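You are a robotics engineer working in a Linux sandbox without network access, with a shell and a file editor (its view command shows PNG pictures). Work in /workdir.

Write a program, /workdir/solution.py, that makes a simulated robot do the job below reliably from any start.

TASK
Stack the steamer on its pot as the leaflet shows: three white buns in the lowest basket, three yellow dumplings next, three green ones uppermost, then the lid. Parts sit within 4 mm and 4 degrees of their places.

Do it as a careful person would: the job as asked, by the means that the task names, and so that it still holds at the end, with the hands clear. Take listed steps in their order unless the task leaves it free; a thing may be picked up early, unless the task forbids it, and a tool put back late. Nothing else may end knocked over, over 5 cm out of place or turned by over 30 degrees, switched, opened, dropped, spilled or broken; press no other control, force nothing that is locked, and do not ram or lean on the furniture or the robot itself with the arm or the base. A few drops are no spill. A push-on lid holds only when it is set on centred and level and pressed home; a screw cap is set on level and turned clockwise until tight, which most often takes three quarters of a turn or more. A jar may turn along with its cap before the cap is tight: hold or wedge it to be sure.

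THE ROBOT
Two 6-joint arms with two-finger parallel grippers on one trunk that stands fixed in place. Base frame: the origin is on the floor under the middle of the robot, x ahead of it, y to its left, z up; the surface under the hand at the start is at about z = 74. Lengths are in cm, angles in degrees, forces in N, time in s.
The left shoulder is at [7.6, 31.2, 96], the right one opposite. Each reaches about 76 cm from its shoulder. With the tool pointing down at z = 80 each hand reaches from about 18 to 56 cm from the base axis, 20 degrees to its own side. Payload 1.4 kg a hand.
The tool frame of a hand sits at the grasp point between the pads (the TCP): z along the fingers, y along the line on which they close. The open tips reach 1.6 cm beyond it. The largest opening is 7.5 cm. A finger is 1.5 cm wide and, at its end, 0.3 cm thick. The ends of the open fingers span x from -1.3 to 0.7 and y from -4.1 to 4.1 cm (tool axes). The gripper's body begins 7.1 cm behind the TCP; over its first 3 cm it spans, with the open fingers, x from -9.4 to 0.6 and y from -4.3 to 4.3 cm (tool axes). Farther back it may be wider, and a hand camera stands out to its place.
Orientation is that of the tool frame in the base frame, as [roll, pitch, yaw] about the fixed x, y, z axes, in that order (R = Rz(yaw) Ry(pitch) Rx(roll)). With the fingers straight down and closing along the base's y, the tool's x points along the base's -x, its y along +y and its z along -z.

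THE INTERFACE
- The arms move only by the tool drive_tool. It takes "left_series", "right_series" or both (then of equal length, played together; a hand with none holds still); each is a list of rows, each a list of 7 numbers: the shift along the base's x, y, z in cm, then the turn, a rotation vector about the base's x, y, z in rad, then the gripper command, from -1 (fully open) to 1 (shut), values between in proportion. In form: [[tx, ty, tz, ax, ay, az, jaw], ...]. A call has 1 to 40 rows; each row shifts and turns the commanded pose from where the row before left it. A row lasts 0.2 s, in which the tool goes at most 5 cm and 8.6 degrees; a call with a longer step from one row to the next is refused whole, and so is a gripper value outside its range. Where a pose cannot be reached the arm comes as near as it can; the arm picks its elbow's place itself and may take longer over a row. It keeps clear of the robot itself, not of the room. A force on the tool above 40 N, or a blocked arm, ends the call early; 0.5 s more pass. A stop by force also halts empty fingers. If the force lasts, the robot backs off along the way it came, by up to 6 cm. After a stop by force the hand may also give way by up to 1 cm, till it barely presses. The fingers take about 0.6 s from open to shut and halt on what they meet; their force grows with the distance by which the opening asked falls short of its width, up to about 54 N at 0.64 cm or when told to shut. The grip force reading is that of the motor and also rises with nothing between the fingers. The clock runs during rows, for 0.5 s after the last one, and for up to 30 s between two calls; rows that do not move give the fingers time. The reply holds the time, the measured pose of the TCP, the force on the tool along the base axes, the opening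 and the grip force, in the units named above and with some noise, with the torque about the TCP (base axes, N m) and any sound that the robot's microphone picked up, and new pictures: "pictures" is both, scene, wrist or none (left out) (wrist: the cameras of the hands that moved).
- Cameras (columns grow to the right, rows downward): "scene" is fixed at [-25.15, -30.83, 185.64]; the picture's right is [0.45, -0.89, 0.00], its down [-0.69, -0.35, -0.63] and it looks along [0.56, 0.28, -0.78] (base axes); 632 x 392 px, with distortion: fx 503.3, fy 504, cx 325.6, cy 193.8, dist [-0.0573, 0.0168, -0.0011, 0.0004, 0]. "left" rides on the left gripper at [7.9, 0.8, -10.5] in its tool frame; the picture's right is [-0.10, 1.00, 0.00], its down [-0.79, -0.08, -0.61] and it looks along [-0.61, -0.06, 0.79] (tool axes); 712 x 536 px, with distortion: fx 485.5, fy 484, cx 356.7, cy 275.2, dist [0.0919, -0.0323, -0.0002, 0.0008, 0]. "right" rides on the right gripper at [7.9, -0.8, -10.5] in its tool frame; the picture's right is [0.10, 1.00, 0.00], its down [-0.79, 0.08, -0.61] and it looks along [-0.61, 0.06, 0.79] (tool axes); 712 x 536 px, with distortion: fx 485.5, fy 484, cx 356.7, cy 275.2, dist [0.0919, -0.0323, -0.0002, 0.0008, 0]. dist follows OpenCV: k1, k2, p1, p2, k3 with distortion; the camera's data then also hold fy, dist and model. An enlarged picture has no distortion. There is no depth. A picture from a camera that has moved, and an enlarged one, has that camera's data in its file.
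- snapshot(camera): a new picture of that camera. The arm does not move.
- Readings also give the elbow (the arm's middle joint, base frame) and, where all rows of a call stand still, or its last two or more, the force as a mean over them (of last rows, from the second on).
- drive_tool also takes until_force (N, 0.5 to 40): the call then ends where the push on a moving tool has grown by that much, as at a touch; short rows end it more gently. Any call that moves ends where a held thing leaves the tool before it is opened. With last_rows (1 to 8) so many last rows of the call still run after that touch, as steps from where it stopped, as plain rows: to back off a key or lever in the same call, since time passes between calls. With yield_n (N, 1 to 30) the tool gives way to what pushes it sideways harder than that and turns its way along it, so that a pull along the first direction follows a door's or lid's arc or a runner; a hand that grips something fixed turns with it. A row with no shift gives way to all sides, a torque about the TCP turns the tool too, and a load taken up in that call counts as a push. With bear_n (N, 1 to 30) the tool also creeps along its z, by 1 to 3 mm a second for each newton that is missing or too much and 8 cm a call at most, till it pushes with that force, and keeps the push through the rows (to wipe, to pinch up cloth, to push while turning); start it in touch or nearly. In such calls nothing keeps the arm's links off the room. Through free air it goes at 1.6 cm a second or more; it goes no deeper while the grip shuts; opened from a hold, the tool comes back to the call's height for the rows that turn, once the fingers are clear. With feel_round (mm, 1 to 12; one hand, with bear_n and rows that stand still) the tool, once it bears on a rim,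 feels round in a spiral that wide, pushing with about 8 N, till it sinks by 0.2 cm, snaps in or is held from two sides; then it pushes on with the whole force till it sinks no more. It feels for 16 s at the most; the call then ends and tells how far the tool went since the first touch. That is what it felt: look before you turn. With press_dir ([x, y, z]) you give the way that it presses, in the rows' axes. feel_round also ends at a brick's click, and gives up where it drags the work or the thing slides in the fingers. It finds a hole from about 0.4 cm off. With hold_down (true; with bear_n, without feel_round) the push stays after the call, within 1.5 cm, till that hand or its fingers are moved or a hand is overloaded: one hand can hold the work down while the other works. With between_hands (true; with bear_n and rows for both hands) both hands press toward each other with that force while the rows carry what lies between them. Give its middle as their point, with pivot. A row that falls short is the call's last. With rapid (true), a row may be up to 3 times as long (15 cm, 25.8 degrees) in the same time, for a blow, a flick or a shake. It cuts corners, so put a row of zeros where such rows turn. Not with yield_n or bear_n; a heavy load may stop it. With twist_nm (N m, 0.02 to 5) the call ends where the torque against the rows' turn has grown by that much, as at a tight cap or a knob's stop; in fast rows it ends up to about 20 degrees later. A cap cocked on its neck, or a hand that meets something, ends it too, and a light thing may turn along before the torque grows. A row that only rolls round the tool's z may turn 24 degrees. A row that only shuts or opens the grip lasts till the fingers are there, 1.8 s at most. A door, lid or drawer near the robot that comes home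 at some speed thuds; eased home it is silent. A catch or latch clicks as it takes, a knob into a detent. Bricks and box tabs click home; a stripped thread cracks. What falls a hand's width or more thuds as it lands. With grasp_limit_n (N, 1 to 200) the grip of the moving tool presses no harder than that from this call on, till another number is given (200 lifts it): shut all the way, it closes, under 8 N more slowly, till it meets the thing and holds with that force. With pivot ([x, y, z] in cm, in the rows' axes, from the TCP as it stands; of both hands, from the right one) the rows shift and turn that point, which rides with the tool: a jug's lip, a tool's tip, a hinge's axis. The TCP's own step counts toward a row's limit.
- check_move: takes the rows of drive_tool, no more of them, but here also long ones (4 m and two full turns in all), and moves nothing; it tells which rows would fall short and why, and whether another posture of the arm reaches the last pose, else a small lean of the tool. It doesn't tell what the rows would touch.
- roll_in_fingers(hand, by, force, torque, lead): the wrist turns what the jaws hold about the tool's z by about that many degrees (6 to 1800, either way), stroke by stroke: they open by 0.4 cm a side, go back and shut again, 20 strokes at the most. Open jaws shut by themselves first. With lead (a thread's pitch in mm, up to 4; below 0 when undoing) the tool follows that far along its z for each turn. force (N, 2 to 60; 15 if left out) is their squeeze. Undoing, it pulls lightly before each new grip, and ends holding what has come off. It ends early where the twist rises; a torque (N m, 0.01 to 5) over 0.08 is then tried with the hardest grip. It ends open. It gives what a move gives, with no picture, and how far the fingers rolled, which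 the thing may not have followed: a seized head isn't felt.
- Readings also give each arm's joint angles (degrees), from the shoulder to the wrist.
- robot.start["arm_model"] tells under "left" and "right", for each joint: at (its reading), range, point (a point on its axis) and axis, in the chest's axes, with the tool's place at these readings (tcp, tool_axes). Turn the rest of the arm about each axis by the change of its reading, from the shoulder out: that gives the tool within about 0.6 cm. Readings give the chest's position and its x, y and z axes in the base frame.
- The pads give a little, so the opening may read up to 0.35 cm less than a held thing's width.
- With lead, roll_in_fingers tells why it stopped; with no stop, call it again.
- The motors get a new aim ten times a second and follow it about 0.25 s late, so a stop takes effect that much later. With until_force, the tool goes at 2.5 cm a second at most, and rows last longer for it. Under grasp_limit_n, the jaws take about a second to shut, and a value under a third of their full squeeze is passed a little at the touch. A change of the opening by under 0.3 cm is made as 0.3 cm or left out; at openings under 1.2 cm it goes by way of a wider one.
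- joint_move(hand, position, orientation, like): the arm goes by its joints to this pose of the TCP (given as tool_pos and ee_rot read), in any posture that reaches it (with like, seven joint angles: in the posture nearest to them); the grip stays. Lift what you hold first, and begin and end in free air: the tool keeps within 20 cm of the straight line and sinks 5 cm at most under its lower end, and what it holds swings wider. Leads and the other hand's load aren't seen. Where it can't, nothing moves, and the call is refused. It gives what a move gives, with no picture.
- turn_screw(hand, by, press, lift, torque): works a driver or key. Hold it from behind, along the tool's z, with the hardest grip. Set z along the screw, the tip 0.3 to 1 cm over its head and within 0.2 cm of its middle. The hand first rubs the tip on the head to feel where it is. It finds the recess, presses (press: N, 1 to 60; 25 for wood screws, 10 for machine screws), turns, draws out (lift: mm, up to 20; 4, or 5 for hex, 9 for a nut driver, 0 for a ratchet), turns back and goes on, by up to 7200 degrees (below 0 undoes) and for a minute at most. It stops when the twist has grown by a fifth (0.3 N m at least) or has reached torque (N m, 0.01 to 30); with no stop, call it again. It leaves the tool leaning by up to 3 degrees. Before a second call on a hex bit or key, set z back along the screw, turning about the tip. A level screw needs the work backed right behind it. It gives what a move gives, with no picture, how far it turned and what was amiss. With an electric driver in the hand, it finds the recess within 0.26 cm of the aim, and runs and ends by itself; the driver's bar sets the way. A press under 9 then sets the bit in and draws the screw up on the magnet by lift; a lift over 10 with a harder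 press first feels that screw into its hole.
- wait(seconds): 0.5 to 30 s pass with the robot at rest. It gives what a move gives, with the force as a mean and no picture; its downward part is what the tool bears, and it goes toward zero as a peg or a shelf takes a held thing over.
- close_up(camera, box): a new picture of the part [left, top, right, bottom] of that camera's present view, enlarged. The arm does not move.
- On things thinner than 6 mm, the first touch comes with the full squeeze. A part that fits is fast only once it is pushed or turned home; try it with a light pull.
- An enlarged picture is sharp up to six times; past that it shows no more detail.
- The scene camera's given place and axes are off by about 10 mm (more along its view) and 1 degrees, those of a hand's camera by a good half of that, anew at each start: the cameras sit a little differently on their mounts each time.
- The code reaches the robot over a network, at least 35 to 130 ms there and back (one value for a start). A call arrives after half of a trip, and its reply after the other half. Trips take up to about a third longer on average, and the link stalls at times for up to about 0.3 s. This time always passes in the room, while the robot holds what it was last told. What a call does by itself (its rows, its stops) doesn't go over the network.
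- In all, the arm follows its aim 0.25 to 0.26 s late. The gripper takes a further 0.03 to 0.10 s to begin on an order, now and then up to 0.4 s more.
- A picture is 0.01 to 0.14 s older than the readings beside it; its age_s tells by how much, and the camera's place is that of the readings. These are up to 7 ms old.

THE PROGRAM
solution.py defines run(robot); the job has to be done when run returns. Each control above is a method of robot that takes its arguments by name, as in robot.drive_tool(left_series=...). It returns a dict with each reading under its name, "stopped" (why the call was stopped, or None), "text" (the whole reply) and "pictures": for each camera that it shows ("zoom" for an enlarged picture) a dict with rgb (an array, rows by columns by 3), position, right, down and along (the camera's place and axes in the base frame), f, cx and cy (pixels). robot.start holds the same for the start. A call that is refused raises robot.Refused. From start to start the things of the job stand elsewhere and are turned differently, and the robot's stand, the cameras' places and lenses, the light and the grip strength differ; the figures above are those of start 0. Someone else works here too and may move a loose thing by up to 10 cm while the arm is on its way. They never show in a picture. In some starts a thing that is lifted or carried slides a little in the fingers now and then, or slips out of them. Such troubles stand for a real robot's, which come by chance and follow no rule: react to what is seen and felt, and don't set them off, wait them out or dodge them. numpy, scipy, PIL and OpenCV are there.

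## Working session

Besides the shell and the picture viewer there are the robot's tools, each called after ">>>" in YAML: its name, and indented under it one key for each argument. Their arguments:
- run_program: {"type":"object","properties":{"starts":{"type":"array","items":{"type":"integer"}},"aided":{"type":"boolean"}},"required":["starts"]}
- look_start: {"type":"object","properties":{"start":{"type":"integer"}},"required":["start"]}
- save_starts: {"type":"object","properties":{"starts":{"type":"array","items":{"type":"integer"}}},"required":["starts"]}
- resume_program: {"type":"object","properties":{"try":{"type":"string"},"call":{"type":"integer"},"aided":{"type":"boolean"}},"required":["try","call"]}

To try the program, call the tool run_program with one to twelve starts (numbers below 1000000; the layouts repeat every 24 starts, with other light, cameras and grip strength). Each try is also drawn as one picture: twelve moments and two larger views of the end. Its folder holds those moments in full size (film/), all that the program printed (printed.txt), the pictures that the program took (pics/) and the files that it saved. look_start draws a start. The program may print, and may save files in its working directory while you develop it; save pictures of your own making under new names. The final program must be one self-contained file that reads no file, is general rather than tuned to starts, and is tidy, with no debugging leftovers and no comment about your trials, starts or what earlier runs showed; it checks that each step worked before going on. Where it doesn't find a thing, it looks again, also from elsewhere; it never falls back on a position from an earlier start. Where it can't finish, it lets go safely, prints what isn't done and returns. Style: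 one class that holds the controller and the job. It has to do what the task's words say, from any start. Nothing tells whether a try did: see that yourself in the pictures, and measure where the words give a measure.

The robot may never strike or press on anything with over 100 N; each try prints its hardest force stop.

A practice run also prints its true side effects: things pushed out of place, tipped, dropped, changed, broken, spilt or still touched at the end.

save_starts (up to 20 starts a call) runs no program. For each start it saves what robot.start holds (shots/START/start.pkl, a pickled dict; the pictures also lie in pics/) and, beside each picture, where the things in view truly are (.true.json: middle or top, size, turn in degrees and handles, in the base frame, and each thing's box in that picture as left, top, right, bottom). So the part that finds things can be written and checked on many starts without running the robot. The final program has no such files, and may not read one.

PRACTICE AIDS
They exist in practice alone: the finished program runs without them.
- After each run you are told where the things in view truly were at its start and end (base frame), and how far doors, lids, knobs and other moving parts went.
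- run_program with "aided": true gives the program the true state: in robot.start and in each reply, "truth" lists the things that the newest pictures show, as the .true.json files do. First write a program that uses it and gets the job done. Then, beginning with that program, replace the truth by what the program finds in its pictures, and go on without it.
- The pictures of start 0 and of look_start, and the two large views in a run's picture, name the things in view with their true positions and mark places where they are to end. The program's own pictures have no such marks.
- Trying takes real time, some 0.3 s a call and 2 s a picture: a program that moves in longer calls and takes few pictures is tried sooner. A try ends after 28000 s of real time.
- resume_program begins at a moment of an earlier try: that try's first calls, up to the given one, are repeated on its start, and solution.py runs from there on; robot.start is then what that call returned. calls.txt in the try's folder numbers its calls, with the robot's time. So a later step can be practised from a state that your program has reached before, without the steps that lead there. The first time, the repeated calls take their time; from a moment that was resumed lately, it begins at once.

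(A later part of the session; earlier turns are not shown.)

```bash
cd /workdir; cat src/b_est.py src/c_find.py
```

```text
class Steamer:
    """The controller and the job."""

    def __init__(self, robot):
        self.robot = robot
        self.random = np.random.default_rng(0)
        self.things, self.slots, self.homes, self.last_places = [], [], [], {}
        self.board = self.leaflet = self.handles = None
        self.base = Record(kind="pot", thing=None)
        self.state = np.concatenate([usual for _ in HANDS for usual, _ in ARM_ERRORS.values()]).astype(float)
        self.covariance = np.diag(np.concatenate([spread for _ in HANDS for _, spread in ARM_ERRORS.values()]) ** 2)
        self.arms, self.posture = {}, {}
        for i, hand in enumerate(HANDS):
            joints = self.read_joints(robot.start, hand)
            first = 6 * len(ARM_ERRORS) * i
            self.arms[hand] = Record(
                aim=joints.copy(), jaw=-1.0, extra_lag=np.zeros((2, 6)), load=None, retreat=0,
                mount=inv(self.read_pose(robot.start, hand)) @ self.read_camera(robot.start["pictures"][hand]),
                errors={name: slice(first + 6 * k, first + 6 * k + 6) for k, name in enumerate(ARM_ERRORS)})
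            self.posture[hand] = Record(joints=joints, slack=np.zeros(6), opening=FULL_OPENING)

    # ------------------------------------------------------------ readings
    @staticmethod
    def read_pose(reply, hand):
        turn = Rotation.from_euler("xyz", reply[hand + "_ee_rot"], degrees=True).as_rotvec(degrees=True)
        return frame(reply[hand + "_tool_pos"], turn)

    @staticmethod
    def read_camera(picture):
        axes = np.array([picture["right"], picture["down"], picture["along"]], float).T
        return frame(picture["position"], Rotation.from_matrix(axes).as_rotvec(degrees=True))

    def read_joints(self, reply, hand):
        """The joint readings, sharpened by the tool's place, which is read more finely."""
        joints = np.array(reply[hand + "_joint angles"], float)[[0, 1, 3, 4, 5, 6]] - (0, 0, 0, 0, 90, 0)
        if hand == "left":
            joints *= (-1, 1, 1, 1, -1, -1)
        pose = forward(hand, joints)
        slopes = step(pose, forward(hand, joints + 0.01 * np.eye(6)))[:, :3] / 0.01
        miss = reply[hand + "_tool_pos"] - pose[:3, 3]
        return joints + slopes @ np.linalg.solve(slopes.T @ slopes + 0.02 * np.eye(3), miss)

    # ------------------------------------------------------------ the estimate
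    def assume(self, posture):
        """Take the arms to be in this posture; the part of their error that is local fades."""
        for hand in HANDS:
            keep = np.exp(-norm(posture[hand].joints - self.posture[hand].joints) / 20)
            wobble = self.arms[hand].errors["wobble"]
            self.state[wobble] *= keep
            self.covariance[wobble] *= keep
            self.covariance[:, wobble] *= keep
            self.covariance[wobble, wobble] += (1 - keep ** 2) * np.diag(ARM_ERRORS["wobble"][1]) ** 2
        self.posture = dict(posture)

    def tool(self, hand, state=None, joints=None):
        """Where the tool truly is at the present joint readings, or would be at others."""
        state = self.state if state is None else state
        joints = self.posture[hand].joints if joints is None else joints
        error = {name: state[..., part] for name, part in self.arms[hand].errors.items()}
        true = (joints + error["zero"] + error["play"] * self.posture[hand].slack
                + error["sag"] * weight_torques(hand, joints))
        stand = frame(shoulder(hand)) @ nudge(error["stand"]) @ frame(-shoulder(hand))
        return stand @ forward(hand, true) @ frame((0, 0, -12)) @ nudge(error["wobble"]) @ frame((0, 0, 12))

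    def mount(self, hand, state=None):
        state = self.state if state is None else state
        return self.arms[hand].mount @ nudge(state[..., self.arms[hand].errors["mount"]])

    def camera(self, hand, state=None):
        return self.tool(hand, state) @ self.mount(hand, state)

    def own_pose(self, thing, state=None):
        """A thing's pose in the frame of the hand that holds it, else in the room."""
        five = (self.state if state is None else state)[..., thing.part]
        return thing.origin @ frame(five[..., :3], five[..., [3, 4, 4]] * (1, 1, 0))

    def pose(self, thing, state=None):
        pose = self.own_pose(thing, state)
        return self.tool(thing.hand, state) @ pose if thing.hand else pose

    def place(self, thing):
        return self.pose(thing)[:3, 3]

    def add(self, kind, place, spread=STANDING):
        size = len(self.state)
        self.state, self.covariance = np.pad(self.state, (0, 5)), np.pad(self.covariance, (0, 5))
        thing = Record(part=slice(size, size + 5), kind=kind, hand=None, misses=0, slats=0.0, slats_doubt=np.inf)
        self.things.append(thing)
        self.reset(thing, frame(place), spread)
        return thing

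    def reset(self, thing, pose, spread, hand=None):
        """Forget where a thing was, and expect it near this pose in the room or in a hand."""
        thing.origin, thing.hand = pose, hand
        self.forget(thing.part, np.diag(spread) ** 2)

    def forget(self, part, covariance):
        self.state[part] = self.covariance[part] = self.covariance[:, part] = 0
        self.covariance[part, part] = covariance

    def loosen(self, thing, spread):
        """Allow that a thing has moved, and with it what is stacked on it."""
        motion = np.zeros((len(self.state), 5))
        motion[thing.part] = np.diag(spread)
        for rider in self.riders(thing):
            motion[rider.part][:3] = (inv(rider.origin) @ thing.origin)[:3, :3] @ motion[thing.part][:3]
        self.covariance = self.covariance + motion @ motion.T

    def riders(self, thing):
        """The placed parts that rest on a thing, directly or not."""
        direct = [slot.thing for slot in self.slots if slot.thing and slot.below.thing is thing]
        return direct + [rider for part in direct for rider in self.riders(part)]

    def is_placed(self, thing):
        return any(slot.thing is thing for slot in self.slots)

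    def uncovered(self):
        """All things but those under a placed basket or lid."""
        covered = [slot.below for slot in self.slots if slot.thing and slot.kind not in LAYERS]
        covered += [slot for slot in self.slots if slot.kind in LAYERS and slot.below in covered]
        return [thing for thing in self.things if thing not in [slot.thing for slot in covered]]

    def leave(self, thing, height, spread):
        """Hand a held thing over to the room, level at a height. Its place keeps its tie to the arm's errors."""
        pose = self.pose(thing)
        origin = frame((*pose[:2, 3], height), bearing(pose[:3, 0]) * UP)
        change = np.eye(len(self.state))
        change[thing.part] = 0
        change[thing.part][:2] = self.slopes(lambda state: (inv(origin) @ self.pose(thing, state))[..., :2, 3])[1]
        self.covariance = change @ self.covariance @ change.T
        self.state[thing.part] = 0
        thing.origin, thing.hand = origin, None
        self.loosen(thing, spread)

    def slopes(self, function):
        values = function(self.state + np.vstack([0 * self.state, 0.01 * np.eye(len(self.state))]))
        return values[0], (values[1:] - values[0]).T / 0.01

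    def correct(self, predict, measured, noise):
        """An iterated Kalman update with a measurement of predict(state)."""
        before = self.state
        for _ in range(3):
            expected, slopes = self.slopes(predict)
            gain = np.linalg.solve(slopes @ self.covariance @ slopes.T + noise, slopes @ self.covariance).T
            self.state = before + gain @ (measured - expected + slopes @ (self.state - before))
        self.covariance = self.covariance - gain @ slopes @ self.covariance
        self.covariance = (self.covariance + self.covariance.T) / 2

    # ------------------------------------------------------------ seeing
    def develop(self, hand, picture):
        rgb = np.asarray(picture["rgb"])
        soft = cv2.GaussianBlur(np.sqrt(rgb.astype(np.float32)), (0, 0), 0.8)
        fine, coarse, grain = edge_maps(soft)
        return Record(hand=hand, posture=dict(self.posture), soft=soft, fine=fine, coarse=coarse, grain=grain,
                      tints=tint_maps(rgb), distortion=picture["dist"], seen=[],
                      focal=np.array([picture["f"], picture["fy"]]), centre=np.array([picture["cx"], picture["cy"]]))

    def enter(self, view):
        """Go to the moment of a view, and mark the pixels that the robot itself does not cover."""
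        self.assume(view.posture)
        view.pose = self.camera(view.hand)
        view.clear = np.zeros(view.soft.shape[:2], np.uint8)
        view.clear[6:-60, 6:-6] = 1
        for hand in HANDS:
            into_view = inv(view.pose) @ self.tool(hand)
            for side in (-1, 1):
                points = apply(into_view, finger(side, self.posture[hand].opening))
                if points[:, 2].min() > 2:
                    hull = cv2.convexHull(project(view, points).astype(np.int32))
                    cv2.fillConvexPoly(view.clear, hull, 0)
                    cv2.polylines(view.clear, [hull], True, 0, 8)
        centres, radii = self.bulk(OTHER[view.hand], self.posture[OTHER[view.hand]].joints)
        centres = apply(inv(view.pose), centres)
        for centre, pixel, radius in zip(centres, project(view, centres), radii):
            if centre[2] > 4 and abs(pixel).max() < 2000:
                cv2.circle(view.clear, pixel.astype(int).tolist(), int(radius * view.focal[0] / centre[2]), 0, -1)

    def unhidden(self, view, points, skip=None):
        """Which of these points in the room no known thing hides."""
        shown = np.ones(len(points), bool)
        for thing in self.things:
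            if thing is not skip:
                local = apply(inv(self.pose(thing)), np.vstack([points, view.pose[:3, 3]]))
                shown &= ~blocks(thing.kind, local[:-1], local[-1])
        return shown

    def visible(self, view, kind, pose, skip=None):
        """The part of an outline that no other part hides or borders on, for a pose in the camera's frame."""
        eye = inv(pose)[:3, 3]
        points, tangents = outline(kind, eye)
        nearest = 4 if skip and skip.hand else 9
        in_room = apply(view.pose @ pose, points)
        keep = self.unhidden(view, in_room, skip) & (apply(pose, points)[:, 2] > nearest)
        if kind not in LAYERS:
            keep &= ~blocks(kind, points, eye)
            for other in self.things:
                if other is not skip and other.kind not in LAYERS:
                    keep &= distance(other.kind, apply(inv(self.pose(other)), in_room)) > 0.7
        return points[keep], tangents[keep]

    def hunt(self, view, pose, spread, points, tangents):
        """The change of pose, within its spread, that lays an outline best on the picture's edges."""
        best, factor = np.zeros(6), np.linalg.cholesky(spread)
        trials = self.random.normal(size=(40, 6)) @ factor.T
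        blur = np.median(project(view, apply(pose @ nudge(trials), points)).std(0).max(1))
        count, width = int(np.clip(25 * blur ** 2, 200, 5000)), 1.5
        while blur * width > 1.5:
            trials = best + width * self.random.normal(size=(count, 6)) @ factor.T
            trials[count // 2] = best
            maps = view.coarse if blur * width > 6 else view.fine
            total, shown = edge_score(view, maps, pose @ nudge(trials), points, tangents)
            oddness = (np.linalg.solve(factor, trials.T) ** 2).sum(0)
            best = trials[np.argmax(total / np.maximum(shown, 0.7 * shown[count // 2] + 1) - 0.003 * oddness)]
            count, width = 400, 0.55 * width
        return best

    def match(self, view, thing, least_support=0.55, most_oddness=40):
        """Fit a thing's outline to a view and learn from it. True if found, None if too little shows."""
        def apparent(state):
            illusion = pinched * state[..., self.arms[view.hand].errors["illusion"]]
            return inv(self.camera(view.hand, state)) @ self.pose(thing, state) @ nudge(illusion)

        def relative(state):
            return step(np.eye(4), inv(pose) @ apparent(state))

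        if thing.kind == "basket" and thing.hand == view.hand:
            return None
        soft = thing.kind in LAYERS
        pinched = soft and thing.hand == view.hand
        view.pose = self.camera(view.hand)
        pose = apparent(self.state)
        points, tangents = self.visible(view, thing.kind, pose, thing)
        needed = 14 if pinched else 8 if soft and thing.hand else 18 if soft else 40
        if lookup(view.clear, project(view, apply(pose, points))).sum() < needed or pose[2, 3] > 60:
            return None
        error = np.diag(SOFT_OUTLINE_ERROR if soft else OUTLINE_ERROR) ** 2
        size_error = inv(pose)[:3, 3] * (0.008 if pinched else 0.02 if soft else 0.002)
        error[:3, :3] += np.outer(size_error, size_error)
        slopes = self.slopes(relative)[1]
        spread = slopes @ self.covariance @ slopes.T + error
        spread[5], spread[:, 5], spread[5, 5] = 0, 0, 1e-4
        change = self.hunt(view, pose, spread, points, tangents)
        scale = max(1.0, 25 / pose[2, 3]) * (1.5 if soft else 1)
        for reach in (3.5, 2.5, 2, 2):
            points, tangents = self.visible(view, thing.kind, pose @ nudge(change), thing)
            pixels, normals = edge_pixels(view, pose @ nudge(change), points, tangents)
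            keep = lookup(view.clear, pixels) > 0
            if keep.sum() < 0.7 * needed:
                return None
            points, pixels, normals = points[keep], pixels[keep], normals[keep]
            offsets, found = trace(view, pixels, normals, reach * scale)
            moved = project(view, apply(pose @ nudge(change + 0.01 * np.eye(6)), points))
            rows, more = ((moved - pixels) * normals).sum(2).T / 0.01, np.zeros(6)
            for _ in range(4):
                misfit = offsets - rows @ more
                weights = found / (1 + (misfit / (0.3 * reach * scale)) ** 2) / (0.7 * scale) ** 2
                certainty = rows.T @ (rows * weights[:, None]) + 1e-4 * np.eye(6)
                pull = rows.T @ (weights * offsets)
                more = np.linalg.solve(certainty + inv(spread), pull - inv(spread) @ change)
            change = change + more
        support = np.mean(found & (abs(misfit) < 1.2 * scale))
        oddness = change @ inv(spread) @ change
        view.log = getattr(view, "log", []) + [(thing, support, oddness, len(points), pixels, found)]  # DEV
        if support < least_support or oddness > most_oddness:
            return False
        self.correct(relative, change - more + np.linalg.solve(certainty, pull), inv(certainty) + error)
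        return True

    def study(self, view):
        """Match all known things to a view, the best known first. One that does not fit may have moved a little."""
        self.enter(view)
        view.seen = []
        doubt = np.diag(self.covariance)
        for thing in sorted(self.uncovered(), key=lambda t: (bool(t.hand), t.kind in LAYERS, doubt[t.part][:3].sum())):
            found = self.match(view, thing, most_oddness=20)
            if found is False:
                before = self.covariance
                self.loosen(thing, SLID if thing.hand else SHIFTED if self.is_placed(thing) else NUDGED)
                if not view.seen:
                    wobble = self.arms[view.hand].errors["wobble"]
                    self.covariance[wobble, wobble] += np.diag(ARM_ERRORS["wobble"][1]) ** 2 * 9
                found = self.match(view, thing, least_support=0.7, most_oddness=20)
                if not found:
                    self.covariance = before
                    thing.misses += 1
            if found:
                thing.misses = 0
                view.seen.append(thing)
        for thing in view.seen:
            if thing.kind == "basket" and not self.riders(thing):
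                self.read_slats(view, thing)
        return view

    def learn_fingertips(self, views):
        """The fingertips stay dark in all views of a camera; they tell how it sits on the hand."""
        view = views[0]
        mean = np.mean([v.soft.mean(2) for v in views], 0)
        opening = view.posture[view.hand].opening
        for side in (-1, 1):
            tip = np.array([FINGERTIP]) * (1, side, 1) + (0, side * opening / 2, 0)
            column, row = project(view, apply(inv(self.mount(view.hand)), tip))[0].astype(int)
            top, left = max(row - 80, 0), max(column - 80, 0)
            window = mean[top:row + 120, left:column + 80]
            dark = window < (np.percentile(window, 8) + np.percentile(window[:60], 50)) / 2
            labels = cv2.connectedComponents(dark.astype(np.uint8))[1]
            rows, columns = np.nonzero(labels == np.bincount(labels[-1], labels[-1] > 0).argmax())
            if rows.min() > 0:
                pixel = (left + columns[rows < rows.min() + 3].mean(), top + rows.min())
                self.correct(lambda state: project(view, apply(inv(self.mount(view.hand, state)), tip))[..., 0, :],
                             np.array(pixel), 2.0 ** 2 * np.eye(2))

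    def coloured_spots(self, view):
        """The green dumplings and the pink tops of the yellow ones: (kind, height, pixel, place)."""
        spots = []
        for kind, height, radius in (("green", 1.5, 1.85), ("shumai", 2.8, 1.2)):
            mask = cv2.morphologyEx(view.tints[SHAPES[kind].tint].astype(np.uint8), cv2.MORPH_CLOSE, np.ones((5, 5)))
            _, _, boxes, centres = cv2.connectedComponentsWithStats(mask)
            for (left, top, width, tall, area), pixel in zip(boxes[1:], centres[1:]):
                ray = view.pose[:3, :3] @ np.r_[(pixel - view.centre) / view.focal, 1]
                depth = (BOARD_TOP + height - view.pose[2, 3]) / min(ray[2], -0.1)
                size = max(width, tall) * depth / view.focal[0] / 2
                whole = min(left, top) > 0 and view.clear[top:top + tall, left:left + width].mean() > 0.97
                if whole and area > 0.6 * width * tall and 0.7 < size / radius < 1.4 and depth < 55:
                    spots.append((kind, height, pixel, view.pose[:3, 3] + depth * ray - (0, 0, height)))
        return spots

    def rough_in(self, views):
        """Bring the arms' errors down to millimetres, with the coloured dumplings as landmarks."""
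        for view in views:
            self.enter(view)
            spots = self.coloured_spots(view)
            pairs = [(i, thing, self.place(thing) - spot[3]) for i, spot in enumerate(spots)
                     for thing in self.things if thing.kind == spot[0]]
            shifts = np.array([shift for _, _, shift in pairs]).reshape(-1, 3)
            known = {}
            if len(pairs) and norm(shifts, axis=1).min() < 10:
                agree = norm(shifts[:, None] - shifts, axis=2) < 2.5
                best = np.argmax(agree.sum(1) - norm(shifts, axis=1) / 5 - 9 * (norm(shifts, axis=1) > 10))
                known = {i: thing for (i, thing, _), same in zip(pairs, agree[best]) if same}
            for i in sorted(range(len(spots)), key=lambda i: i not in known):
                kind, height, pixel, place = spots[i]
                thing = known.get(i) or self.add(kind, place, (10, 10, 0.1, 0.1, 0.1))
                self.correct(lambda state: project(view, apply(
                    inv(self.camera(view.hand, state)) @ self.pose(thing, state), [(0, 0, height)]))[..., 0, :],
                    pixel, 2.5 ** 2 * np.eye(2))
        self.things = []

    def bulk(self, hand, joints):
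        """Balls (centres, radii) that cover an arm's links, gripper body and camera."""
        lens = self.mount(hand)[:3]
        balls = [(-0.6, y, -8.5, 1.6) for y in (-4.5, -1.5, 1.5, 4.5)]
        balls += [(x, y, -8.5, 2.0) for x in (-4, -8) for y in (-4, 0, 4)]
        balls += [(-4.4, 0, z, 3.4) for z in (-11.5, -14.5, -17.5)]
        balls += [(*(lens[:, 3] - behind * lens[:, 2]), radius) for behind, radius in ((0.6, 1.2), (2.3, 1.8))]
        balls += [(x, 0, -12.3, 0.9) for x in (0.5, 2.5, 4.5, 6.5)]
        balls = np.array(balls)
        frames = links(hand, joints + self.state[self.arms[hand].errors["zero"]])
        centres = [apply(self.tool(hand, joints=joints), balls[:, :3]),
                   apply(frames[1], [(0, 0, z) for z in (14, 20, UPPER_ARM)]),
                   apply(frames[2], [(-6, 0, z) for z in (0, 6, 12, 18, 24.5)]),
                   apply(frames[3], [(0, 0, 4), (-3.5, 0, 7.4), (-7, 0, 7.4)])]
        return np.concatenate(centres, -2), np.r_[balls[:, 3], [4.0] * 11]

    # ------------------------------------------------------------ finding things
    def find_board(self):
        """The dumplings stand in two rows along the middle of their board."""
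        places = np.array([self.place(thing)[:2] for thing in self.things if thing.kind in LAYERS], np.float32)
        centre, (first, second), angle = cv2.minAreaRect(places)
        self.board = frame((*centre, BOARD_TOP), (angle + 90 * (first < second)) * UP)

    def beyond_board(self, points):
        return (abs(apply(inv(self.board), points)[..., :2]) - BOARD_SIZE / 2).max(-1)

    def free_places(self, kind, centre=None, reach=np.inf):
        """Places where a part could stand: on the table, the board or the slats of an open basket."""
        x, y = grid(*(np.arange(*span, 0.35) for span in WORK_AREA))
        places = np.c_[x, y, np.full(len(x), TABLE)]
        if centre is not None:
            places = places[norm(places[:, :2] - centre[:2], axis=1) < reach]
        if kind in LAYERS:
            places[:, 2] = BOARD_TOP if self.board is None else np.where(self.beyond_board(places) < 0, BOARD_TOP, TABLE)
        radius = SHAPES[kind].radius
        free = np.ones(len(places), bool)
        for thing in sorted(self.things, key=lambda t: self.place(t)[2]):
            apart = norm(places[:, :2] - self.place(thing)[:2], axis=1)
            free &= apart > 0.85 * (radius + SHAPES[thing.kind].radius)
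            if kind in LAYERS and thing.kind == "basket":
                within = apart < WALL - 0.85 * radius
                places[within, 2] = self.place(thing)[2] + FLOOR
                free |= within
        return places[free]

    def search(self, kind, views, places):
        """How well a part at each of these places fits the views, by its colour and its outline."""
        shape = SHAPES[kind]
        spots = np.vstack([radius * level(np.arange(0, 360, 60.0)) + height * UP for radius, height in shape.spots])
        tinted, tint_count, edges, edge_count = np.zeros((4, len(places)))
        in_range = []
        for view in views:
            points = apply(inv(view.pose), places[:, None] + spots)
            pixels = project(view, points)
            clear = (lookup(view.clear, pixels) > 0) & (points[..., 2] > 8) & (points[..., 2] < 55)
            tinted += (clear & lookup(view.tints[shape.tint], pixels)).sum(1)
            tint_count += clear.sum(1)
            in_range.append(clear.sum(1) >= 3)
        colour = tinted / np.maximum(tint_count, 6)
        cells = np.round(places / (6, 6, 0.5)) @ (1e6, 1e3, 1)
        for cell in np.unique(cells[colour > 0.4]):
            members = np.flatnonzero((cells == cell) & (colour > 0.4))
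            for view, near in zip(views, in_range):
                some = members[near[members]]
                if len(some):
                    poses = inv(view.pose) @ frame(places[some])
                    points, tangents = self.visible(view, kind, inv(view.pose) @ frame(places[some].mean(0)))
                    every = 1 if kind in LAYERS else 3
                    total, shown = edge_score(view, view.coarse, poses, points[::every], tangents[::every])
                    edges[some] += total
                    edge_count[some] += shown
        return edges / (edge_count + 8) * np.minimum(0.4 + 0.8 * colour, 1)

    def discover(self, kind, views, count, centre=None, reach=np.inf):
        """Add up to count parts of a kind that the views show, and return them."""
        places = self.free_places(kind, centre, reach)
        scores = self.search(kind, views, places)
        found = []
        for _ in range(count + 3):
            if len(found) == count or scores.max(initial=0) < 0.5:
                break
            place = places[scores.argmax()]
            before = self.state.copy(), self.covariance.copy()
            thing = self.add(kind, place)
            votes = []
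            for view in views:
                self.enter(view)
                votes.append(self.match(view, thing))
            print("discover", kind, place, round(scores.max(), 2), votes.count(True), votes.count(False))  # DEV
            good = votes.count(True) > votes.count(False)
            if good:
                found.append(thing)
            else:
                self.things.remove(thing)
                self.state, self.covariance = before
            scores[norm(places - place, axis=1) < (1.7 * SHAPES[kind].radius if good else 1.2)] = 0
        return found

    def read_slats(self, view, basket):
        """Learn the way in which a basket's slats run: along it, the shade of its floor changes least."""
        x, y = np.meshgrid(*[np.arange(-6.2, 6.21, 0.1)] * 2)
        pose = inv(self.camera(view.hand)) @ self.pose(basket)
        points = np.c_[x.ravel(), y.ravel(), np.full(x.size, FLOOR)]
        pixels = project(view, apply(pose, points))
        shown = self.unhidden(view, apply(self.pose(basket), points)) & (lookup(view.clear, pixels) > 0)
        shown = cv2.erode((shown.reshape(x.shape) & (np.hypot(x, y) < 6.2)).astype(np.float32), np.ones((7, 7)))
        if shown.sum() < 1200:
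            return
        floor = cv2.remap(view.soft.mean(2), pixels.reshape(*x.shape, 2).astype(np.float32), None, cv2.INTER_LINEAR)
        usual = cv2.GaussianBlur(floor * shown, (0, 0), 5) / (cv2.GaussianBlur(shown, (0, 0), 5) + 1e-6)
        shade, points = (floor - usual)[shown > 0], points[shown.ravel() > 0]

        def explained(angle):
            strips = (points @ level(angle + 90) * 10 + 70).astype(int)
            return (np.bincount(strips, shade) ** 2 / (np.bincount(strips) + 3)).sum() / (shade @ shade + 1e-9)

        angles = max(np.arange(0, 180, 2.0), key=explained) + np.arange(-3, 3.1, 0.5)
        shares = np.array([explained(angle) for angle in angles])
        weights = np.maximum(shares - 0.9 * shares.max(), 0) + 1e-9
        doubt = 0.5 + 1000 / shown.sum()
        view.slats = getattr(view, "slats", []) + [(basket, weights @ angles / weights.sum(), shares.max(), shown.sum())]  # DEV
        if shares.max() > 0.45:
            surprise = wrap(weights @ angles / weights.sum() - basket.slats, 180)
            gain = 1 / (1 + doubt / max(basket.slats_doubt, (surprise / 3) ** 2))
            basket.slats, basket.slats_doubt = basket.slats + gain * surprise, gain * doubt

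    def slat_bearing(self, basket):
        return bearing(self.pose(basket)[:3, :3] @ level(basket.slats))

    def read_handles(self, views, pot):
        """The bearing of the pot's handles, taken so that the pot's back is away from the robot."""
        shares = np.linspace(0.1, 0.9, 4)[:, None, None]
        wire = (HANDLE[:-1] + shares * np.diff(HANDLE, axis=0)).reshape(-1, 2)
        wire = np.c_[np.vstack([wire, -wire]), np.full(2 * len(wire), HANDLE_HEIGHT)]
        tangents = np.tile(unit(np.pad(np.diff(HANDLE, axis=0), ((0, 0), (0, 1)))), (8, 1))
        angles = bearing(self.place(pot)) + np.arange(0, 180, 1.0)
        scores = np.zeros(len(angles))
        for view in views:
            self.enter(view)
            if self.match(view, pot):
                for i, angle in enumerate(angles):
                    pose = inv(self.camera(view.hand)) @ frame(self.place(pot), angle * UP)
                    eye = inv(pose)[:3, 3]
                    keep = ~blocks("pot", wire, eye)
                    for side in (-1, 1):
                        edge = wire + side * HANDLE_WIRE * unit(np.cross(tangents, eye - wire))
                        scores[i] += edge_score(view, view.fine, pose[None], edge[keep], tangents[keep])[0][0]
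        near = (scores.argmax() + np.arange(-3, 4)) % len(angles)
        weights = scores[near] - scores[near].min() + 1e-9
        return angles[scores.argmax()] + weights @ np.arange(-3, 4) / weights.sum()
```

```bash
cd /workdir; cat src/d_plan.py src/e_move.py
```

```text
    # ------------------------------------------------------------ planning
    def solve(self, hand, poses):
        """The joint readings at which the tool truly has these poses, and the room to the limits."""
        aim = poses
        for _ in range(4):
            joints, room = inverse(hand, aim)
            aim = poses @ inv(self.tool(hand, joints=joints)) @ forward(hand, joints)
        return joints, room

    def reach(self, hand, pose):
        joints, room = self.solve(hand, pose)
        if room < -0.25:
            raise Setback(f"the {hand} hand does not reach {pose[:3, 3].round(1)}")
        return joints

    def over(self, hand, pose, height):
        """Tool poses a height above others, tipped up as far as the arm's stretch needs."""
        lacking = 0.8 - self.solve(hand, above(hand, pose, height))[1] if height else 0
        return above(hand, pose, height, np.clip(5 * lacking, 0, 3 * height))

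    def arm_balls(self, hand, joints):
        """Balls that cover an arm with its fingers and its load."""
        centres, radii = self.bulk(hand, joints)
        points = [(x, y, z) for x, z in ((0, 0), (-1, -3), (-1, -6), (-4, -5)) for y in (-3, 0, 3)]
        load = self.arms[hand].load
        if load:
            points = np.vstack([points, apply(self.own_pose(load), surface(load.kind)[::2])])
        return np.vstack([centres, apply(self.tool(hand, joints=joints), points)]), np.r_[radii, [1.8] * len(points)]

    def clearance(self, hand, joints, opening, skip=None, load=None, other=()):
        """For each row of joints, the least gap between the arm and the room.

        skip is a thing to leave out, load one that rides in the hand, other rows of the other arm's joints.
        """
        points = np.vstack([finger(side, opening) for side in (-1, 1)])
        if load:
            points = np.vstack([points, apply(self.own_pose(load), surface(load.kind))])
        centres, radii = self.bulk(hand, joints)
        radii = np.r_[np.zeros(len(points)), radii + 0.2]
        points = np.concatenate([apply(self.tool(hand, joints=joints), points), centres], 1)
        height = points[..., 2]
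        gaps = np.minimum(height - TABLE, np.maximum(points[..., 0] - TRUNK_FRONT, height - TRUNK_TOP))
        if self.board is not None:
            gaps = np.minimum(gaps, np.maximum(self.beyond_board(points), height - BOARD_TOP))
        if self.leaflet is not None:
            local = apply(inv(self.leaflet), points)
            before = local[..., 1] + LEAFLET_LEAN * local[..., 2]
            gaps = np.minimum(gaps, np.max([before, height - LEAFLET_TOP, abs(local[..., 0]) - 32], 0))
        for thing in self.things:
            if thing is not skip and not thing.hand:
                near = abs(points - self.place(thing)).max(-1) < SHAPES[thing.kind].radius + 9
                gaps[near] = np.minimum(gaps[near], distance(thing.kind, apply(inv(self.pose(thing)), points[near])))
        balls = [(centres, sizes + ARM_MARGIN) for centres, sizes in (self.arm_balls(OTHER[hand], j) for j in other)]
        if self.base.thing:
            wire = np.c_[np.vstack([HANDLE, -HANDLE]), np.full(2 * len(HANDLE), HANDLE_HEIGHT)]
            balls.append((apply(frame(self.place(self.base.thing), self.handles * UP), wire), np.full(len(wire), 0.8)))
        for centres, sizes in balls:
            near = np.all((points > centres.min(0) - 12) & (points < centres.max(0) + 12), -1)
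            gaps[near] = np.minimum(gaps[near], (cdist(points[near], centres) - sizes).min(1))
        return (gaps - radii).min(1)

    def rate(self, hand, poses, opening, lift, skip=None):
        """How good tool poses are to come down to from lift above: by their gaps and by the arm's room."""
        gap, room = np.full((2, len(poses)), np.inf)
        some = np.flatnonzero(inverse(hand, poses)[1] > -4)
        for share in (0, 0.3, 1):
            for rows in np.array_split(some, len(some) // 400 + 1) if len(some) else ():
                joints, spare = self.solve(hand, self.over(hand, poses[rows], share * lift))
                room[rows] = np.minimum(room[rows], spare)
                if (spare > 0).any():
                    rows, joints = rows[spare > 0], joints[spare > 0]
                    gap[rows] = np.minimum(gap[rows], self.clearance(hand, joints, opening, skip))
            some = some[(room[some] > 0) & (gap[some] > -0.1)]
        merit = np.full(len(poses), -np.inf)
        merit[some] = np.interp(gap[some], (-0.1, 0.5, 2), (-0.6, 0.7, 1.4)) + 0.25 * np.minimum(room[some], 1.2)
        return merit

    def rate_slot(self, hand, slot, poses, skip=None):
        """Rate tool poses at a slot, each at its best height for letting go: (merits, heights)."""
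        drops = np.array(DROPS if slot.kind in LAYERS else [0])
        opening = HOLDS[slot.kind].loose
        merits = np.array([self.rate(hand, frame(drop * UP) @ poses, opening, slot.lift, skip) - 0.9 * drop
                           for drop in drops])
        return merits.max(0), drops[merits.argmax(0)]

    def plan_round(self, hand, thing, slot):
        """The best hold of a dumpling or the lid. It keeps its tilt and roll, but may be turned on the way.

        A roll lifts one finger over the rim of the basket.
        """
        headings, loose = np.arange(0, 360, 6.0), HOLDS[thing.kind].loose
        tilt, roll = grid(np.arange(18, 62, 3.0), np.arange(-24, 25, 8.0) if thing.kind in LAYERS else [0])
        grips = body_grip(thing.kind, headings, tilt[:, None], roll[:, None])
        put = self.rate_slot(hand, slot, (self.slot_pose(slot) @ grips).reshape(-1, 4, 4), thing)[0]
        put = put.reshape(len(tilt), -1) - (0.03 if thing.kind == "shumai" else 0.008) * abs(roll[:, None])
        some = np.argsort(-put.max(1))[:30]
        grips, put, tilt = grips[some], put[some], tilt[some]
        plans = []
        for opening, bonus in ((loose + 1.8, 0.1), (loose + 0.9, 0), (loose + 0.2, -0.3)):
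            pick = self.rate(hand, (self.pose(thing) @ grips).reshape(-1, 4, 4), opening, self.lift_for(thing), thing)
            pick = pick.reshape(put.shape) + bonus
            merit = np.minimum(pick.max(1), put.max(1)) + 0.3 * (pick.max(1) + put.max(1)) - 0.004 * tilt
            i = merit.argmax()
            plans.append(Record(hand=hand, merit=merit[i], opening=opening, grip=grips[i, pick[i].argmax()],
                                tipping=np.eye(4), end=self.slot_pose(slot) @ grips[i, put[i].argmax()]))
        return max(plans, key=lambda plan: plan.merit)

    def plan_basket(self, hand, thing, slot):
        """The best hold of a basket's wall, from which its slats can be turned along the pot's handles.

        A hand on its own side of the basket leaves the slats in view of the other. A far basket is
        pinched with the hand leaning toward the robot, which tips it up into the hold.
        """
        heading, tilt, side = grid(np.arange(0, 360, 6.0), np.arange(12, 62, 4.0), (-1, 1))
        grips = wall_grip(heading, tilt, side)
        slats = self.handles + wrap(self.slat_bearing(thing) - self.handles, 180) - bearing(self.pose(thing)[:3, 0])
        farther = frame(REACH_MARGIN * unit(self.slot_pose(slot)[:3, 3] - shoulder(hand)))
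        ends = farther @ self.slot_pose(slot) @ spin(2, -slats) @ grips
        fits = self.rate_slot(hand, slot, ends, thing)[0].reshape(60, -1)
        rows = np.arange(60)
        choices = np.array([fits[(rows + k) % 60] - 0.1 * abs(wrap(k, 30)) - (k % 30 > 0) - (k > 0) for k in rows])
        put, turns = choices.max(0).ravel(), 6.0 * choices.argmax(0).ravel()
        plans = []
        for lean in (0, 8, 16, 24, 32, 40):
            pivot = frame(grips[:, :3, 3])
            tipping = pivot @ frame(turn=-lean * side[:, None] * level(heading)) @ inv(pivot)
            pick = np.full(len(put), -np.inf)
            some = np.isfinite(put)
            pick[some] = self.rate(hand, self.pose(thing) @ (tipping @ grips)[some], 4.0, self.lift_for(thing))
            merit = np.minimum(pick, put) + 0.3 * (pick + put) - 0.03 * lean - 0.006 * tilt
            merit -= 0.5 * (side != SIDE[hand])
            i = merit.argmax()
            plans.append(Record(hand=hand, merit=merit[i], opening=4.0, grip=tipping[i] @ grips[i], tipping=tipping[i],
                                end=self.slot_pose(slot) @ spin(2, turns[i] - slats) @ grips[i]))
            if merit[i] > 1.8:
                break
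        return max(plans, key=lambda plan: plan.merit)

    def plan(self, thing, slot):
        """The best plan of both hands; the nearer one is preferred."""
        planner = self.plan_basket if thing.kind == "basket" else self.plan_round
        plans = [planner(hand, thing, slot) for hand in HANDS]
        return max(plans, key=lambda plan: plan.merit - 0.02 * norm(self.place(thing) - shoulder(plan.hand)))

    def plan_setting(self, thing, slot):
        """The best pose, relative to its slot, in which to let go of a held thing. A dumpling may be tipped."""
        turns = np.arange(0, 360, 3.0)
        cost = 0.002 * abs(wrap(self.handles + turns - bearing(self.pose(thing)[:3, 0])))
        if thing.kind == "basket":
            cost = 0.03 * abs(wrap(turns, 180)) + 2 * (abs(wrap(turns, 180)) > 1)
            turns = turns - thing.slats
        tips = [np.eye(4), *frame(0.15 * UP, 6 * level(np.arange(0, 360, 60)))] if thing.kind in LAYERS else [np.eye(4)]
        best = (-np.inf, None)
        for i, tip in enumerate(tips):
            settings = spin(2, turns) @ tip
            poses = self.slot_pose(slot) @ settings @ inv(self.own_pose(thing))
            merits, drops = self.rate_slot(thing.hand, slot, poses)
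            merits -= cost + 0.4 * (i > 0)
            k = merits.argmax()
            best = max(best, (merits[k], frame(drops[k] * UP) @ settings[k]), key=lambda choice: choice[0])
            if best[0] > 0.6:
                break
        print("   setting merit %.2f" % best[0], best[1] is not None and step(np.eye(4), best[1]).round(2), "held", step(np.eye(4), self.own_pose(thing)).round(2))  # DEV
        if best[1] is None:
            raise Setback(f"the {thing.kind} cannot be set down as it is held")
        return best[1]

    def route(self, hand, goal):
        """Joint waypoints to a goal: straight if that is clear, else over the lowest clear arc."""
        start = self.posture[hand].joints

        def gaps(rows):
            return self.clearance(hand, rows, self.posture[hand].opening, load=self.arms[hand].load,
                                  other=[self.posture[OTHER[hand]].joints])

        def raised(joints, height, back):
            pose = forward(hand, joints)
            place = pose[:3, 3] - back * level(joints[0]) + max(height - pose[2, 3], 0) * UP
            poses = frame(place, -np.outer(np.arange(0, 42, 3), level(joints[0] + 90))) @ frame(-pose[:3, 3]) @ pose
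            options, room = inverse(hand, poses)
            return options[np.argmax(room > 0.2)] if (room > 0.2).any() else joints

        ends, at_ends = forward(hand, np.array([start, goal]))[:, :3, 3], gaps(np.array([start, goal]))
        if at_ends[1] < 0:
            raise Setback(f"no room for the {hand} hand at {ends[1].round(1)}")
        arcs = sorted(((rise, *backs) for rise in (-9, 0, 2, 4, 7, 11, 16, 22) for backs in
                       ((0, 0), (0, 7), (7, 0), (7, 7), (14, 14))), key=lambda arc: arc[0] + 0.4 * sum(arc[1:]))
        fair, lead_in = [], LEAD_IN if start[0] > goal[0] else -LEAD_IN
        for rise, first, last in arcs:
            height = ends[:, 2].max() + rise if rise >= 0 else 0
            path = np.array([start, raised(start, height, first), raised(goal, height, last) + lead_in, goal])
            rows = np.vstack([np.linspace(a, b, int(abs(b - a).max() / 1.2) + 2) for a, b in zip(path, path[1:])])
            away = norm(forward(hand, rows)[:, None, :3, 3] - ends, axis=2)
            wanted, found = np.minimum((at_ends - 0.25 + 0.2 * away).min(1), 2.2), gaps(rows)
            spare = (found - wanted).min()
            if spare >= 0 and self.is_allowed(hand, rows):
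                print("   route", hand[0], rise, first, last, "ends", at_ends.round(1), "least %.1f" % found.min())  # DEV
                return path[1:]
            if spare < 0 and (found > np.minimum(wanted, 1.2) - 0.2).all():
                fair.append((spare, path, rows))
        for _, path, rows in sorted(fair, key=lambda choice: -choice[0])[:3]:
            if self.is_allowed(hand, rows):
                print("   route fair", hand[0], round(_, 2), "ends", at_ends.round(1), "least %.1f" % gaps(rows).min())  # DEV
                return path[1:]
        raise Setback(f"no clear way for the {hand} hand")

    def is_allowed(self, hand, joints):
        """Whether the robot itself would let the tool follow these rows of joints."""
        joints = joints[np.linspace(0, len(joints) - 1, 30).astype(int)]
        poses = forward(hand, np.vstack([self.arms[hand].aim, joints[1:]]))
        text = self.robot.check_move(**self.series(hand, step(poses[:-1], poses[1:])))["text"]
        if "short by" in text: print("CHECK", text[:300])  # DEV
        return "short by" not in text

    def viewpoint(self, hand, target, steepness, busy=(), unlike=()):
        """Joints from which a hand's camera has a good view of a place, clear of the other arm's poses."""
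        heading, slant, span, roll = grid(bearing(target - shoulder(hand)) + np.arange(-72, 73, 12.0),
                                          steepness + np.arange(-35, 15, 7.0), (25, 29, 33, 38, 44),
                                          np.arange(-120, 121, 30.0))
        sights = tool_pose(target, heading, 90 - slant) @ frame(-np.outer(span, UP), np.outer(roll, UP))
        lens, poses = sights[:, :3, 3], sights @ spin(1, VIEW_LEAD) @ frame(-self.mount(hand)[:3, 3])
        joints, room = self.solve(hand, poses)
        merit = (-abs(slant - steepness) / 8 - abs(span - 28) / 8 - abs(joints[:, 4:]).sum(1) / 200
                 - abs(joints - self.posture[hand].joints).max(1) / 200)
        for used in unlike:
            merit -= 3 * (norm(lens - used, axis=1) < 12)
        some = np.flatnonzero((room > 0.8) & (poses[:, 2, 3] > TABLE + 12) & (slant > 10))
        some = some[np.argsort(-merit[some])[:600]]
        if len(some):
            other = [self.posture[OTHER[hand]].joints, *busy]
            gaps = self.clearance(hand, joints[some], FULL_OPENING, other=other)
            merit = np.where(gaps > 1, merit[some] + 3 * np.minimum(gaps - 3, 0), -np.inf)
            for row in busy or other:
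                centres, radii = self.arm_balls(OTHER[hand], row)
                for spot in target + 6 * level(np.arange(0, 360, 45.0)):
                    along = np.maximum(unit(lens[some] - spot) @ (centres - spot).T, 0)
                    hit = (norm(centres - spot, axis=1) ** 2 - along ** 2 < radii ** 2).any(1)
                    merit -= 0.4 * hit / max(len(busy), 1)
            k = some[merit.argmax()]; print("   viewpoint", hand[0], "merit %.1f" % merit.max(), "heading %.0f" % heading[k], "slant", slant[k], "span", span[k], "roll", roll[k])  # DEV
            if np.isfinite(merit.max()):
                return joints[some[merit.argmax()]]
        raise Setback(f"the {hand} camera has no view of {target.round(1)}")

    # ------------------------------------------------------------ moving
    def take_in(self, reply, hand=None, path=()):
        """Note a reply's readings. The slack in a joint's gear follows the way that it last went."""
        posture = {}
        for name in HANDS:
            joints, slack = self.read_joints(reply, name), self.posture[name].slack
            stops = [self.posture[name].joints, *(path[:-1] if name == hand else ()), joints]
            for change in np.diff(stops, axis=0):
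                slack = np.clip(slack - change / BACKLASH, -1, 1)
            posture[name] = Record(joints=joints, slack=slack, opening=reply[name + "_gripper_width"])
        self.assume(posture)

    def series(self, hand, rows):
        jaw = self.arms[hand].jaw
        return {hand + "_series": [[*row[:3].tolist(), *np.radians(row[3:]).tolist(), jaw] for row in rows]}

    def play(self, hand, rows, path=(), **options):
        """Send rows to a hand. Whatever ends them early is a setback."""
        for first in range(0, len(rows), 40):
            reply = self.robot.drive_tool(**self.series(hand, rows[first:first + 40]), **options)
            self.take_in(reply, hand, path)
            short = reply["stopped"] or "short by" in reply["text"]
            if short: print("SHORT", self.robot.n, reply["stopped"], [l for l in reply["text"].split("\n") if "short by" in l])  # DEV
            if self.has_lost_load(hand):
                thing, self.arms[hand].load = self.arms[hand].load, None
                self.realign(hand, reply)
                self.lose(thing)
                raise Setback(f"the {thing.kind} slipped out of the {hand} hand")
            if short:
                self.realign(hand, reply)
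                raise Setback(f"the {hand} hand was stopped")

    def realign(self, hand, reply):
        """After a call that ended early, give the arm a known aim again, at which it stays where it is."""
        joints = self.posture[hand].joints
        self.arms[hand].aim = joints + self.lag(hand, joints, np.zeros(6))
        pose = forward(hand, self.arms[hand].aim)
        angles = Rotation.from_matrix(pose[:3, :3]).as_euler("xyz", degrees=True)
        with suppress(self.robot.Refused):
            self.take_in(self.robot.joint_move(hand=hand, position=pose[:3, 3].tolist(), orientation=angles.tolist(),
                                               like=list(reply[hand + "_joint angles"])))

    def has_lost_load(self, hand):
        load = self.arms[hand].load
        return bool(load) and self.posture[hand].opening < HOLDS[load.kind].widths[0]

    def lag(self, hand, joints, way):
        """How far each joint's aim must lie beyond it for it to move that way (0: to stay put)."""
        arm = self.arms[hand]
        own, load = weight_torques(hand, joints), np.zeros(6)
        if arm.load:
            centre = apply(self.own_pose(arm.load), [2 * UP])[0]
            load = weight_torques(hand, joints, [(6, centre, HOLDS[arm.load.kind].mass)])
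        friction = FRICTION + DRAG * abs(own + load) + arm.extra_lag[(way > 0).astype(int), np.arange(6)]
        return way * friction - DROOP * own - GIVE * load

    def learn_lag(self, hand, way):
        """Explain where the joints that moved have stopped: by a drift of the commanded pose, else by friction."""
        arm, joints = self.arms[hand], self.posture[hand].joints
        surprise = abs(way) * np.clip(arm.aim - joints - self.lag(hand, joints, way), -3, 3)
        drifts = inv(step(forward(hand, arm.aim), forward(hand, arm.aim + 0.01 * np.eye(6))).T / 0.01) * DRIFT
        felt = drifts * abs(way)[:, None]
        drift = drifts @ felt.T @ np.linalg.solve(felt @ felt.T + 0.3 ** 2 * np.eye(6), surprise)
        arm.aim = arm.aim - drift
        arm.extra_lag[(way > 0).astype(int), np.arange(6)] += 0.25 * np.clip(way * (surprise - drift), -0.6, 0.6)

    def drive(self, hand, path, pace):
        """Follow joint waypoints at pace (cm a row). Each joint's aim leads it by its lag."""
        arm = self.arms[hand]
        start = joints = self.posture[hand].joints
        aims = [arm.aim]
        for goal in path:
            way = np.sign(goal - joints) * (abs(goal - joints) > 0.03)
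            if way.any():
                ahead, needed = aims[-1] - joints, self.lag(hand, goal, way)
                stuck = (abs(goal - joints) < 1) & (way * (ahead - needed) > 0) & (abs(ahead - needed) < 1.5)
                taut = joints + np.where(stuck, ahead, self.lag(hand, joints, 0.85 * way))
                aims += self.subdivide(hand, aims[-1], taut, 4.5, ease=False)
                aims += self.subdivide(hand, taut, goal + np.where(stuck, ahead, needed), pace, ease=True)
                start, joints = joints, goal
        if len(aims) > 1:
            poses = forward(hand, np.array(aims + aims[-1:]))
            arm.aim = aims[-1]
            self.play(hand, step(poses[:-1], poses[1:]), path)
            moved = self.posture[hand].joints - start
            self.learn_lag(hand, np.sign(moved) * (abs(moved) > (0.25 if len(path) == 1 else 1.5)))

    @staticmethod
    def subdivide(hand, start, end, pace, ease):
        """Aims from start to end, one a row."""
        shares = np.linspace(0, 1, 41)
        poses = forward(hand, start + shares[:, None] * (end - start))
        steps = step(poses[:-1], poses[1:])
        rows = np.r_[0, np.cumsum(np.maximum(norm(steps[:, :3], axis=1), norm(steps[:, 3:], axis=1) / 1.8))] / pace
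        times = np.linspace(0, 1, int(rows[-1] * (1.5 if ease else 1)) + 2)[1:]
        if ease:
            times = times ** 2 * (3 - 2 * times)
        return [start + share * (end - start) for share in np.interp(times * rows[-1], rows, shares)]

    def travel(self, hand, joints):
        """Go a long way. If the other arm is in the way and free, it is parked first."""
        try:
            path = self.route(hand, joints)
        except Setback:
            if self.arms[OTHER[hand]].load:
                raise
            self.park(OTHER[hand])
            path = self.route(hand, joints)
        self.drive(hand, path, 2.5 if self.arms[hand].load else 4.0)

    def park(self, hand):
        self.drive(hand, self.route(hand, inverse(hand, tool_pose(*PARKED[hand]))[0]), 4.0)

    def slide(self, hand, *poses):
        """Go a short way, slowly and straight."""
        self.drive(hand, self.solve(hand, np.array(poses))[0], 0.8)

    def sunk(self, hand, goal, point):
        """The joints at which the shoulder alone has lowered a point of the tool to the height of its goal."""
        joints = self.posture[hand].joints
        for _ in range(2):
            heights = apply(self.tool(hand, joints=joints + np.outer((0, 1), SHOULDER_LIFT)), [point])[:, 0, 2]
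            joints = joints + SHOULDER_LIFT * (apply(goal, [point])[0, 2] - heights[0]) / (heights[1] - heights[0])
        return joints

    def settle(self, hand, goal, tolerance, point=(0, 0, 0), tries=6, hovering=False):
        """Trim a point of the tool onto its goal, or, hovering, to where the shoulder will lower it onto it.

        Shoulder and elbow move in jerks, so they are used last.
        """
        for _ in range(tries):
            joints = self.sunk(hand, goal, point) if hovering else self.posture[hand].joints
            poses = self.tool(hand, joints=joints + 0.1 * np.eye(7, 6, -1)) @ frame(point)
            error = step(poses[0], goal @ frame(point)) / tolerance
            if abs(error).max() < 1:
                return True
            for used in ((1, hovering, 0, 1, 1, 1), (1, 1, 0, 1, 1, 1), (1, 1, 1, 1, 1, 1)):
                slopes = step(poses[0], poses[1:]).T / 0.1 / np.array(tolerance)[:, None] * used
                change = np.linalg.solve(slopes.T @ slopes + 0.05 * np.eye(6), slopes.T @ error)
                if abs(error - slopes @ change).max() < 0.7:
                    break
            change[abs(slopes * change).max(0) < 0.3] = 0
            change *= min(1, 5 / (abs(change).max() + 1e-9))
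            if hovering and abs(change[1]) < 0.4:
                change[1] = 0
            change += (change != 0) * BACKLASH * (self.posture[hand].slack + np.sign(change))
            self.drive(hand, [self.posture[hand].joints + change], 0.6)
        return False

    def open(self, hand, opening):
        self.arms[hand].jaw = max(1 - 2 * opening / FULL_OPENING, -1.0)
        self.arms[hand].load = None
        self.play(hand, np.zeros((3, 6)))

    def close(self, hand, kind):
        """Shut the fingers in one go with a limited force. Returns the width at which they halt.

        On straight, soft sides they are then told to stay, so that they do not bite a second time.
        """
        self.arms[hand].jaw = 1.0
        self.play(hand, np.zeros((18, 6)), grasp_limit_n=HOLDS[kind].force)
        if kind == "shumai":
            self.arms[hand].jaw = min(1 - 2 * (self.posture[hand].opening - 0.1) / FULL_OPENING, 1.0)
            self.play(hand, np.zeros((3, 6)))
        return self.posture[hand].opening

    def look(self, hand):
        self.take_in(self.robot.wait(seconds=0.5))
        return self.study(self.develop(hand, self.robot.snapshot(camera=hand)["pictures"][hand]))
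```

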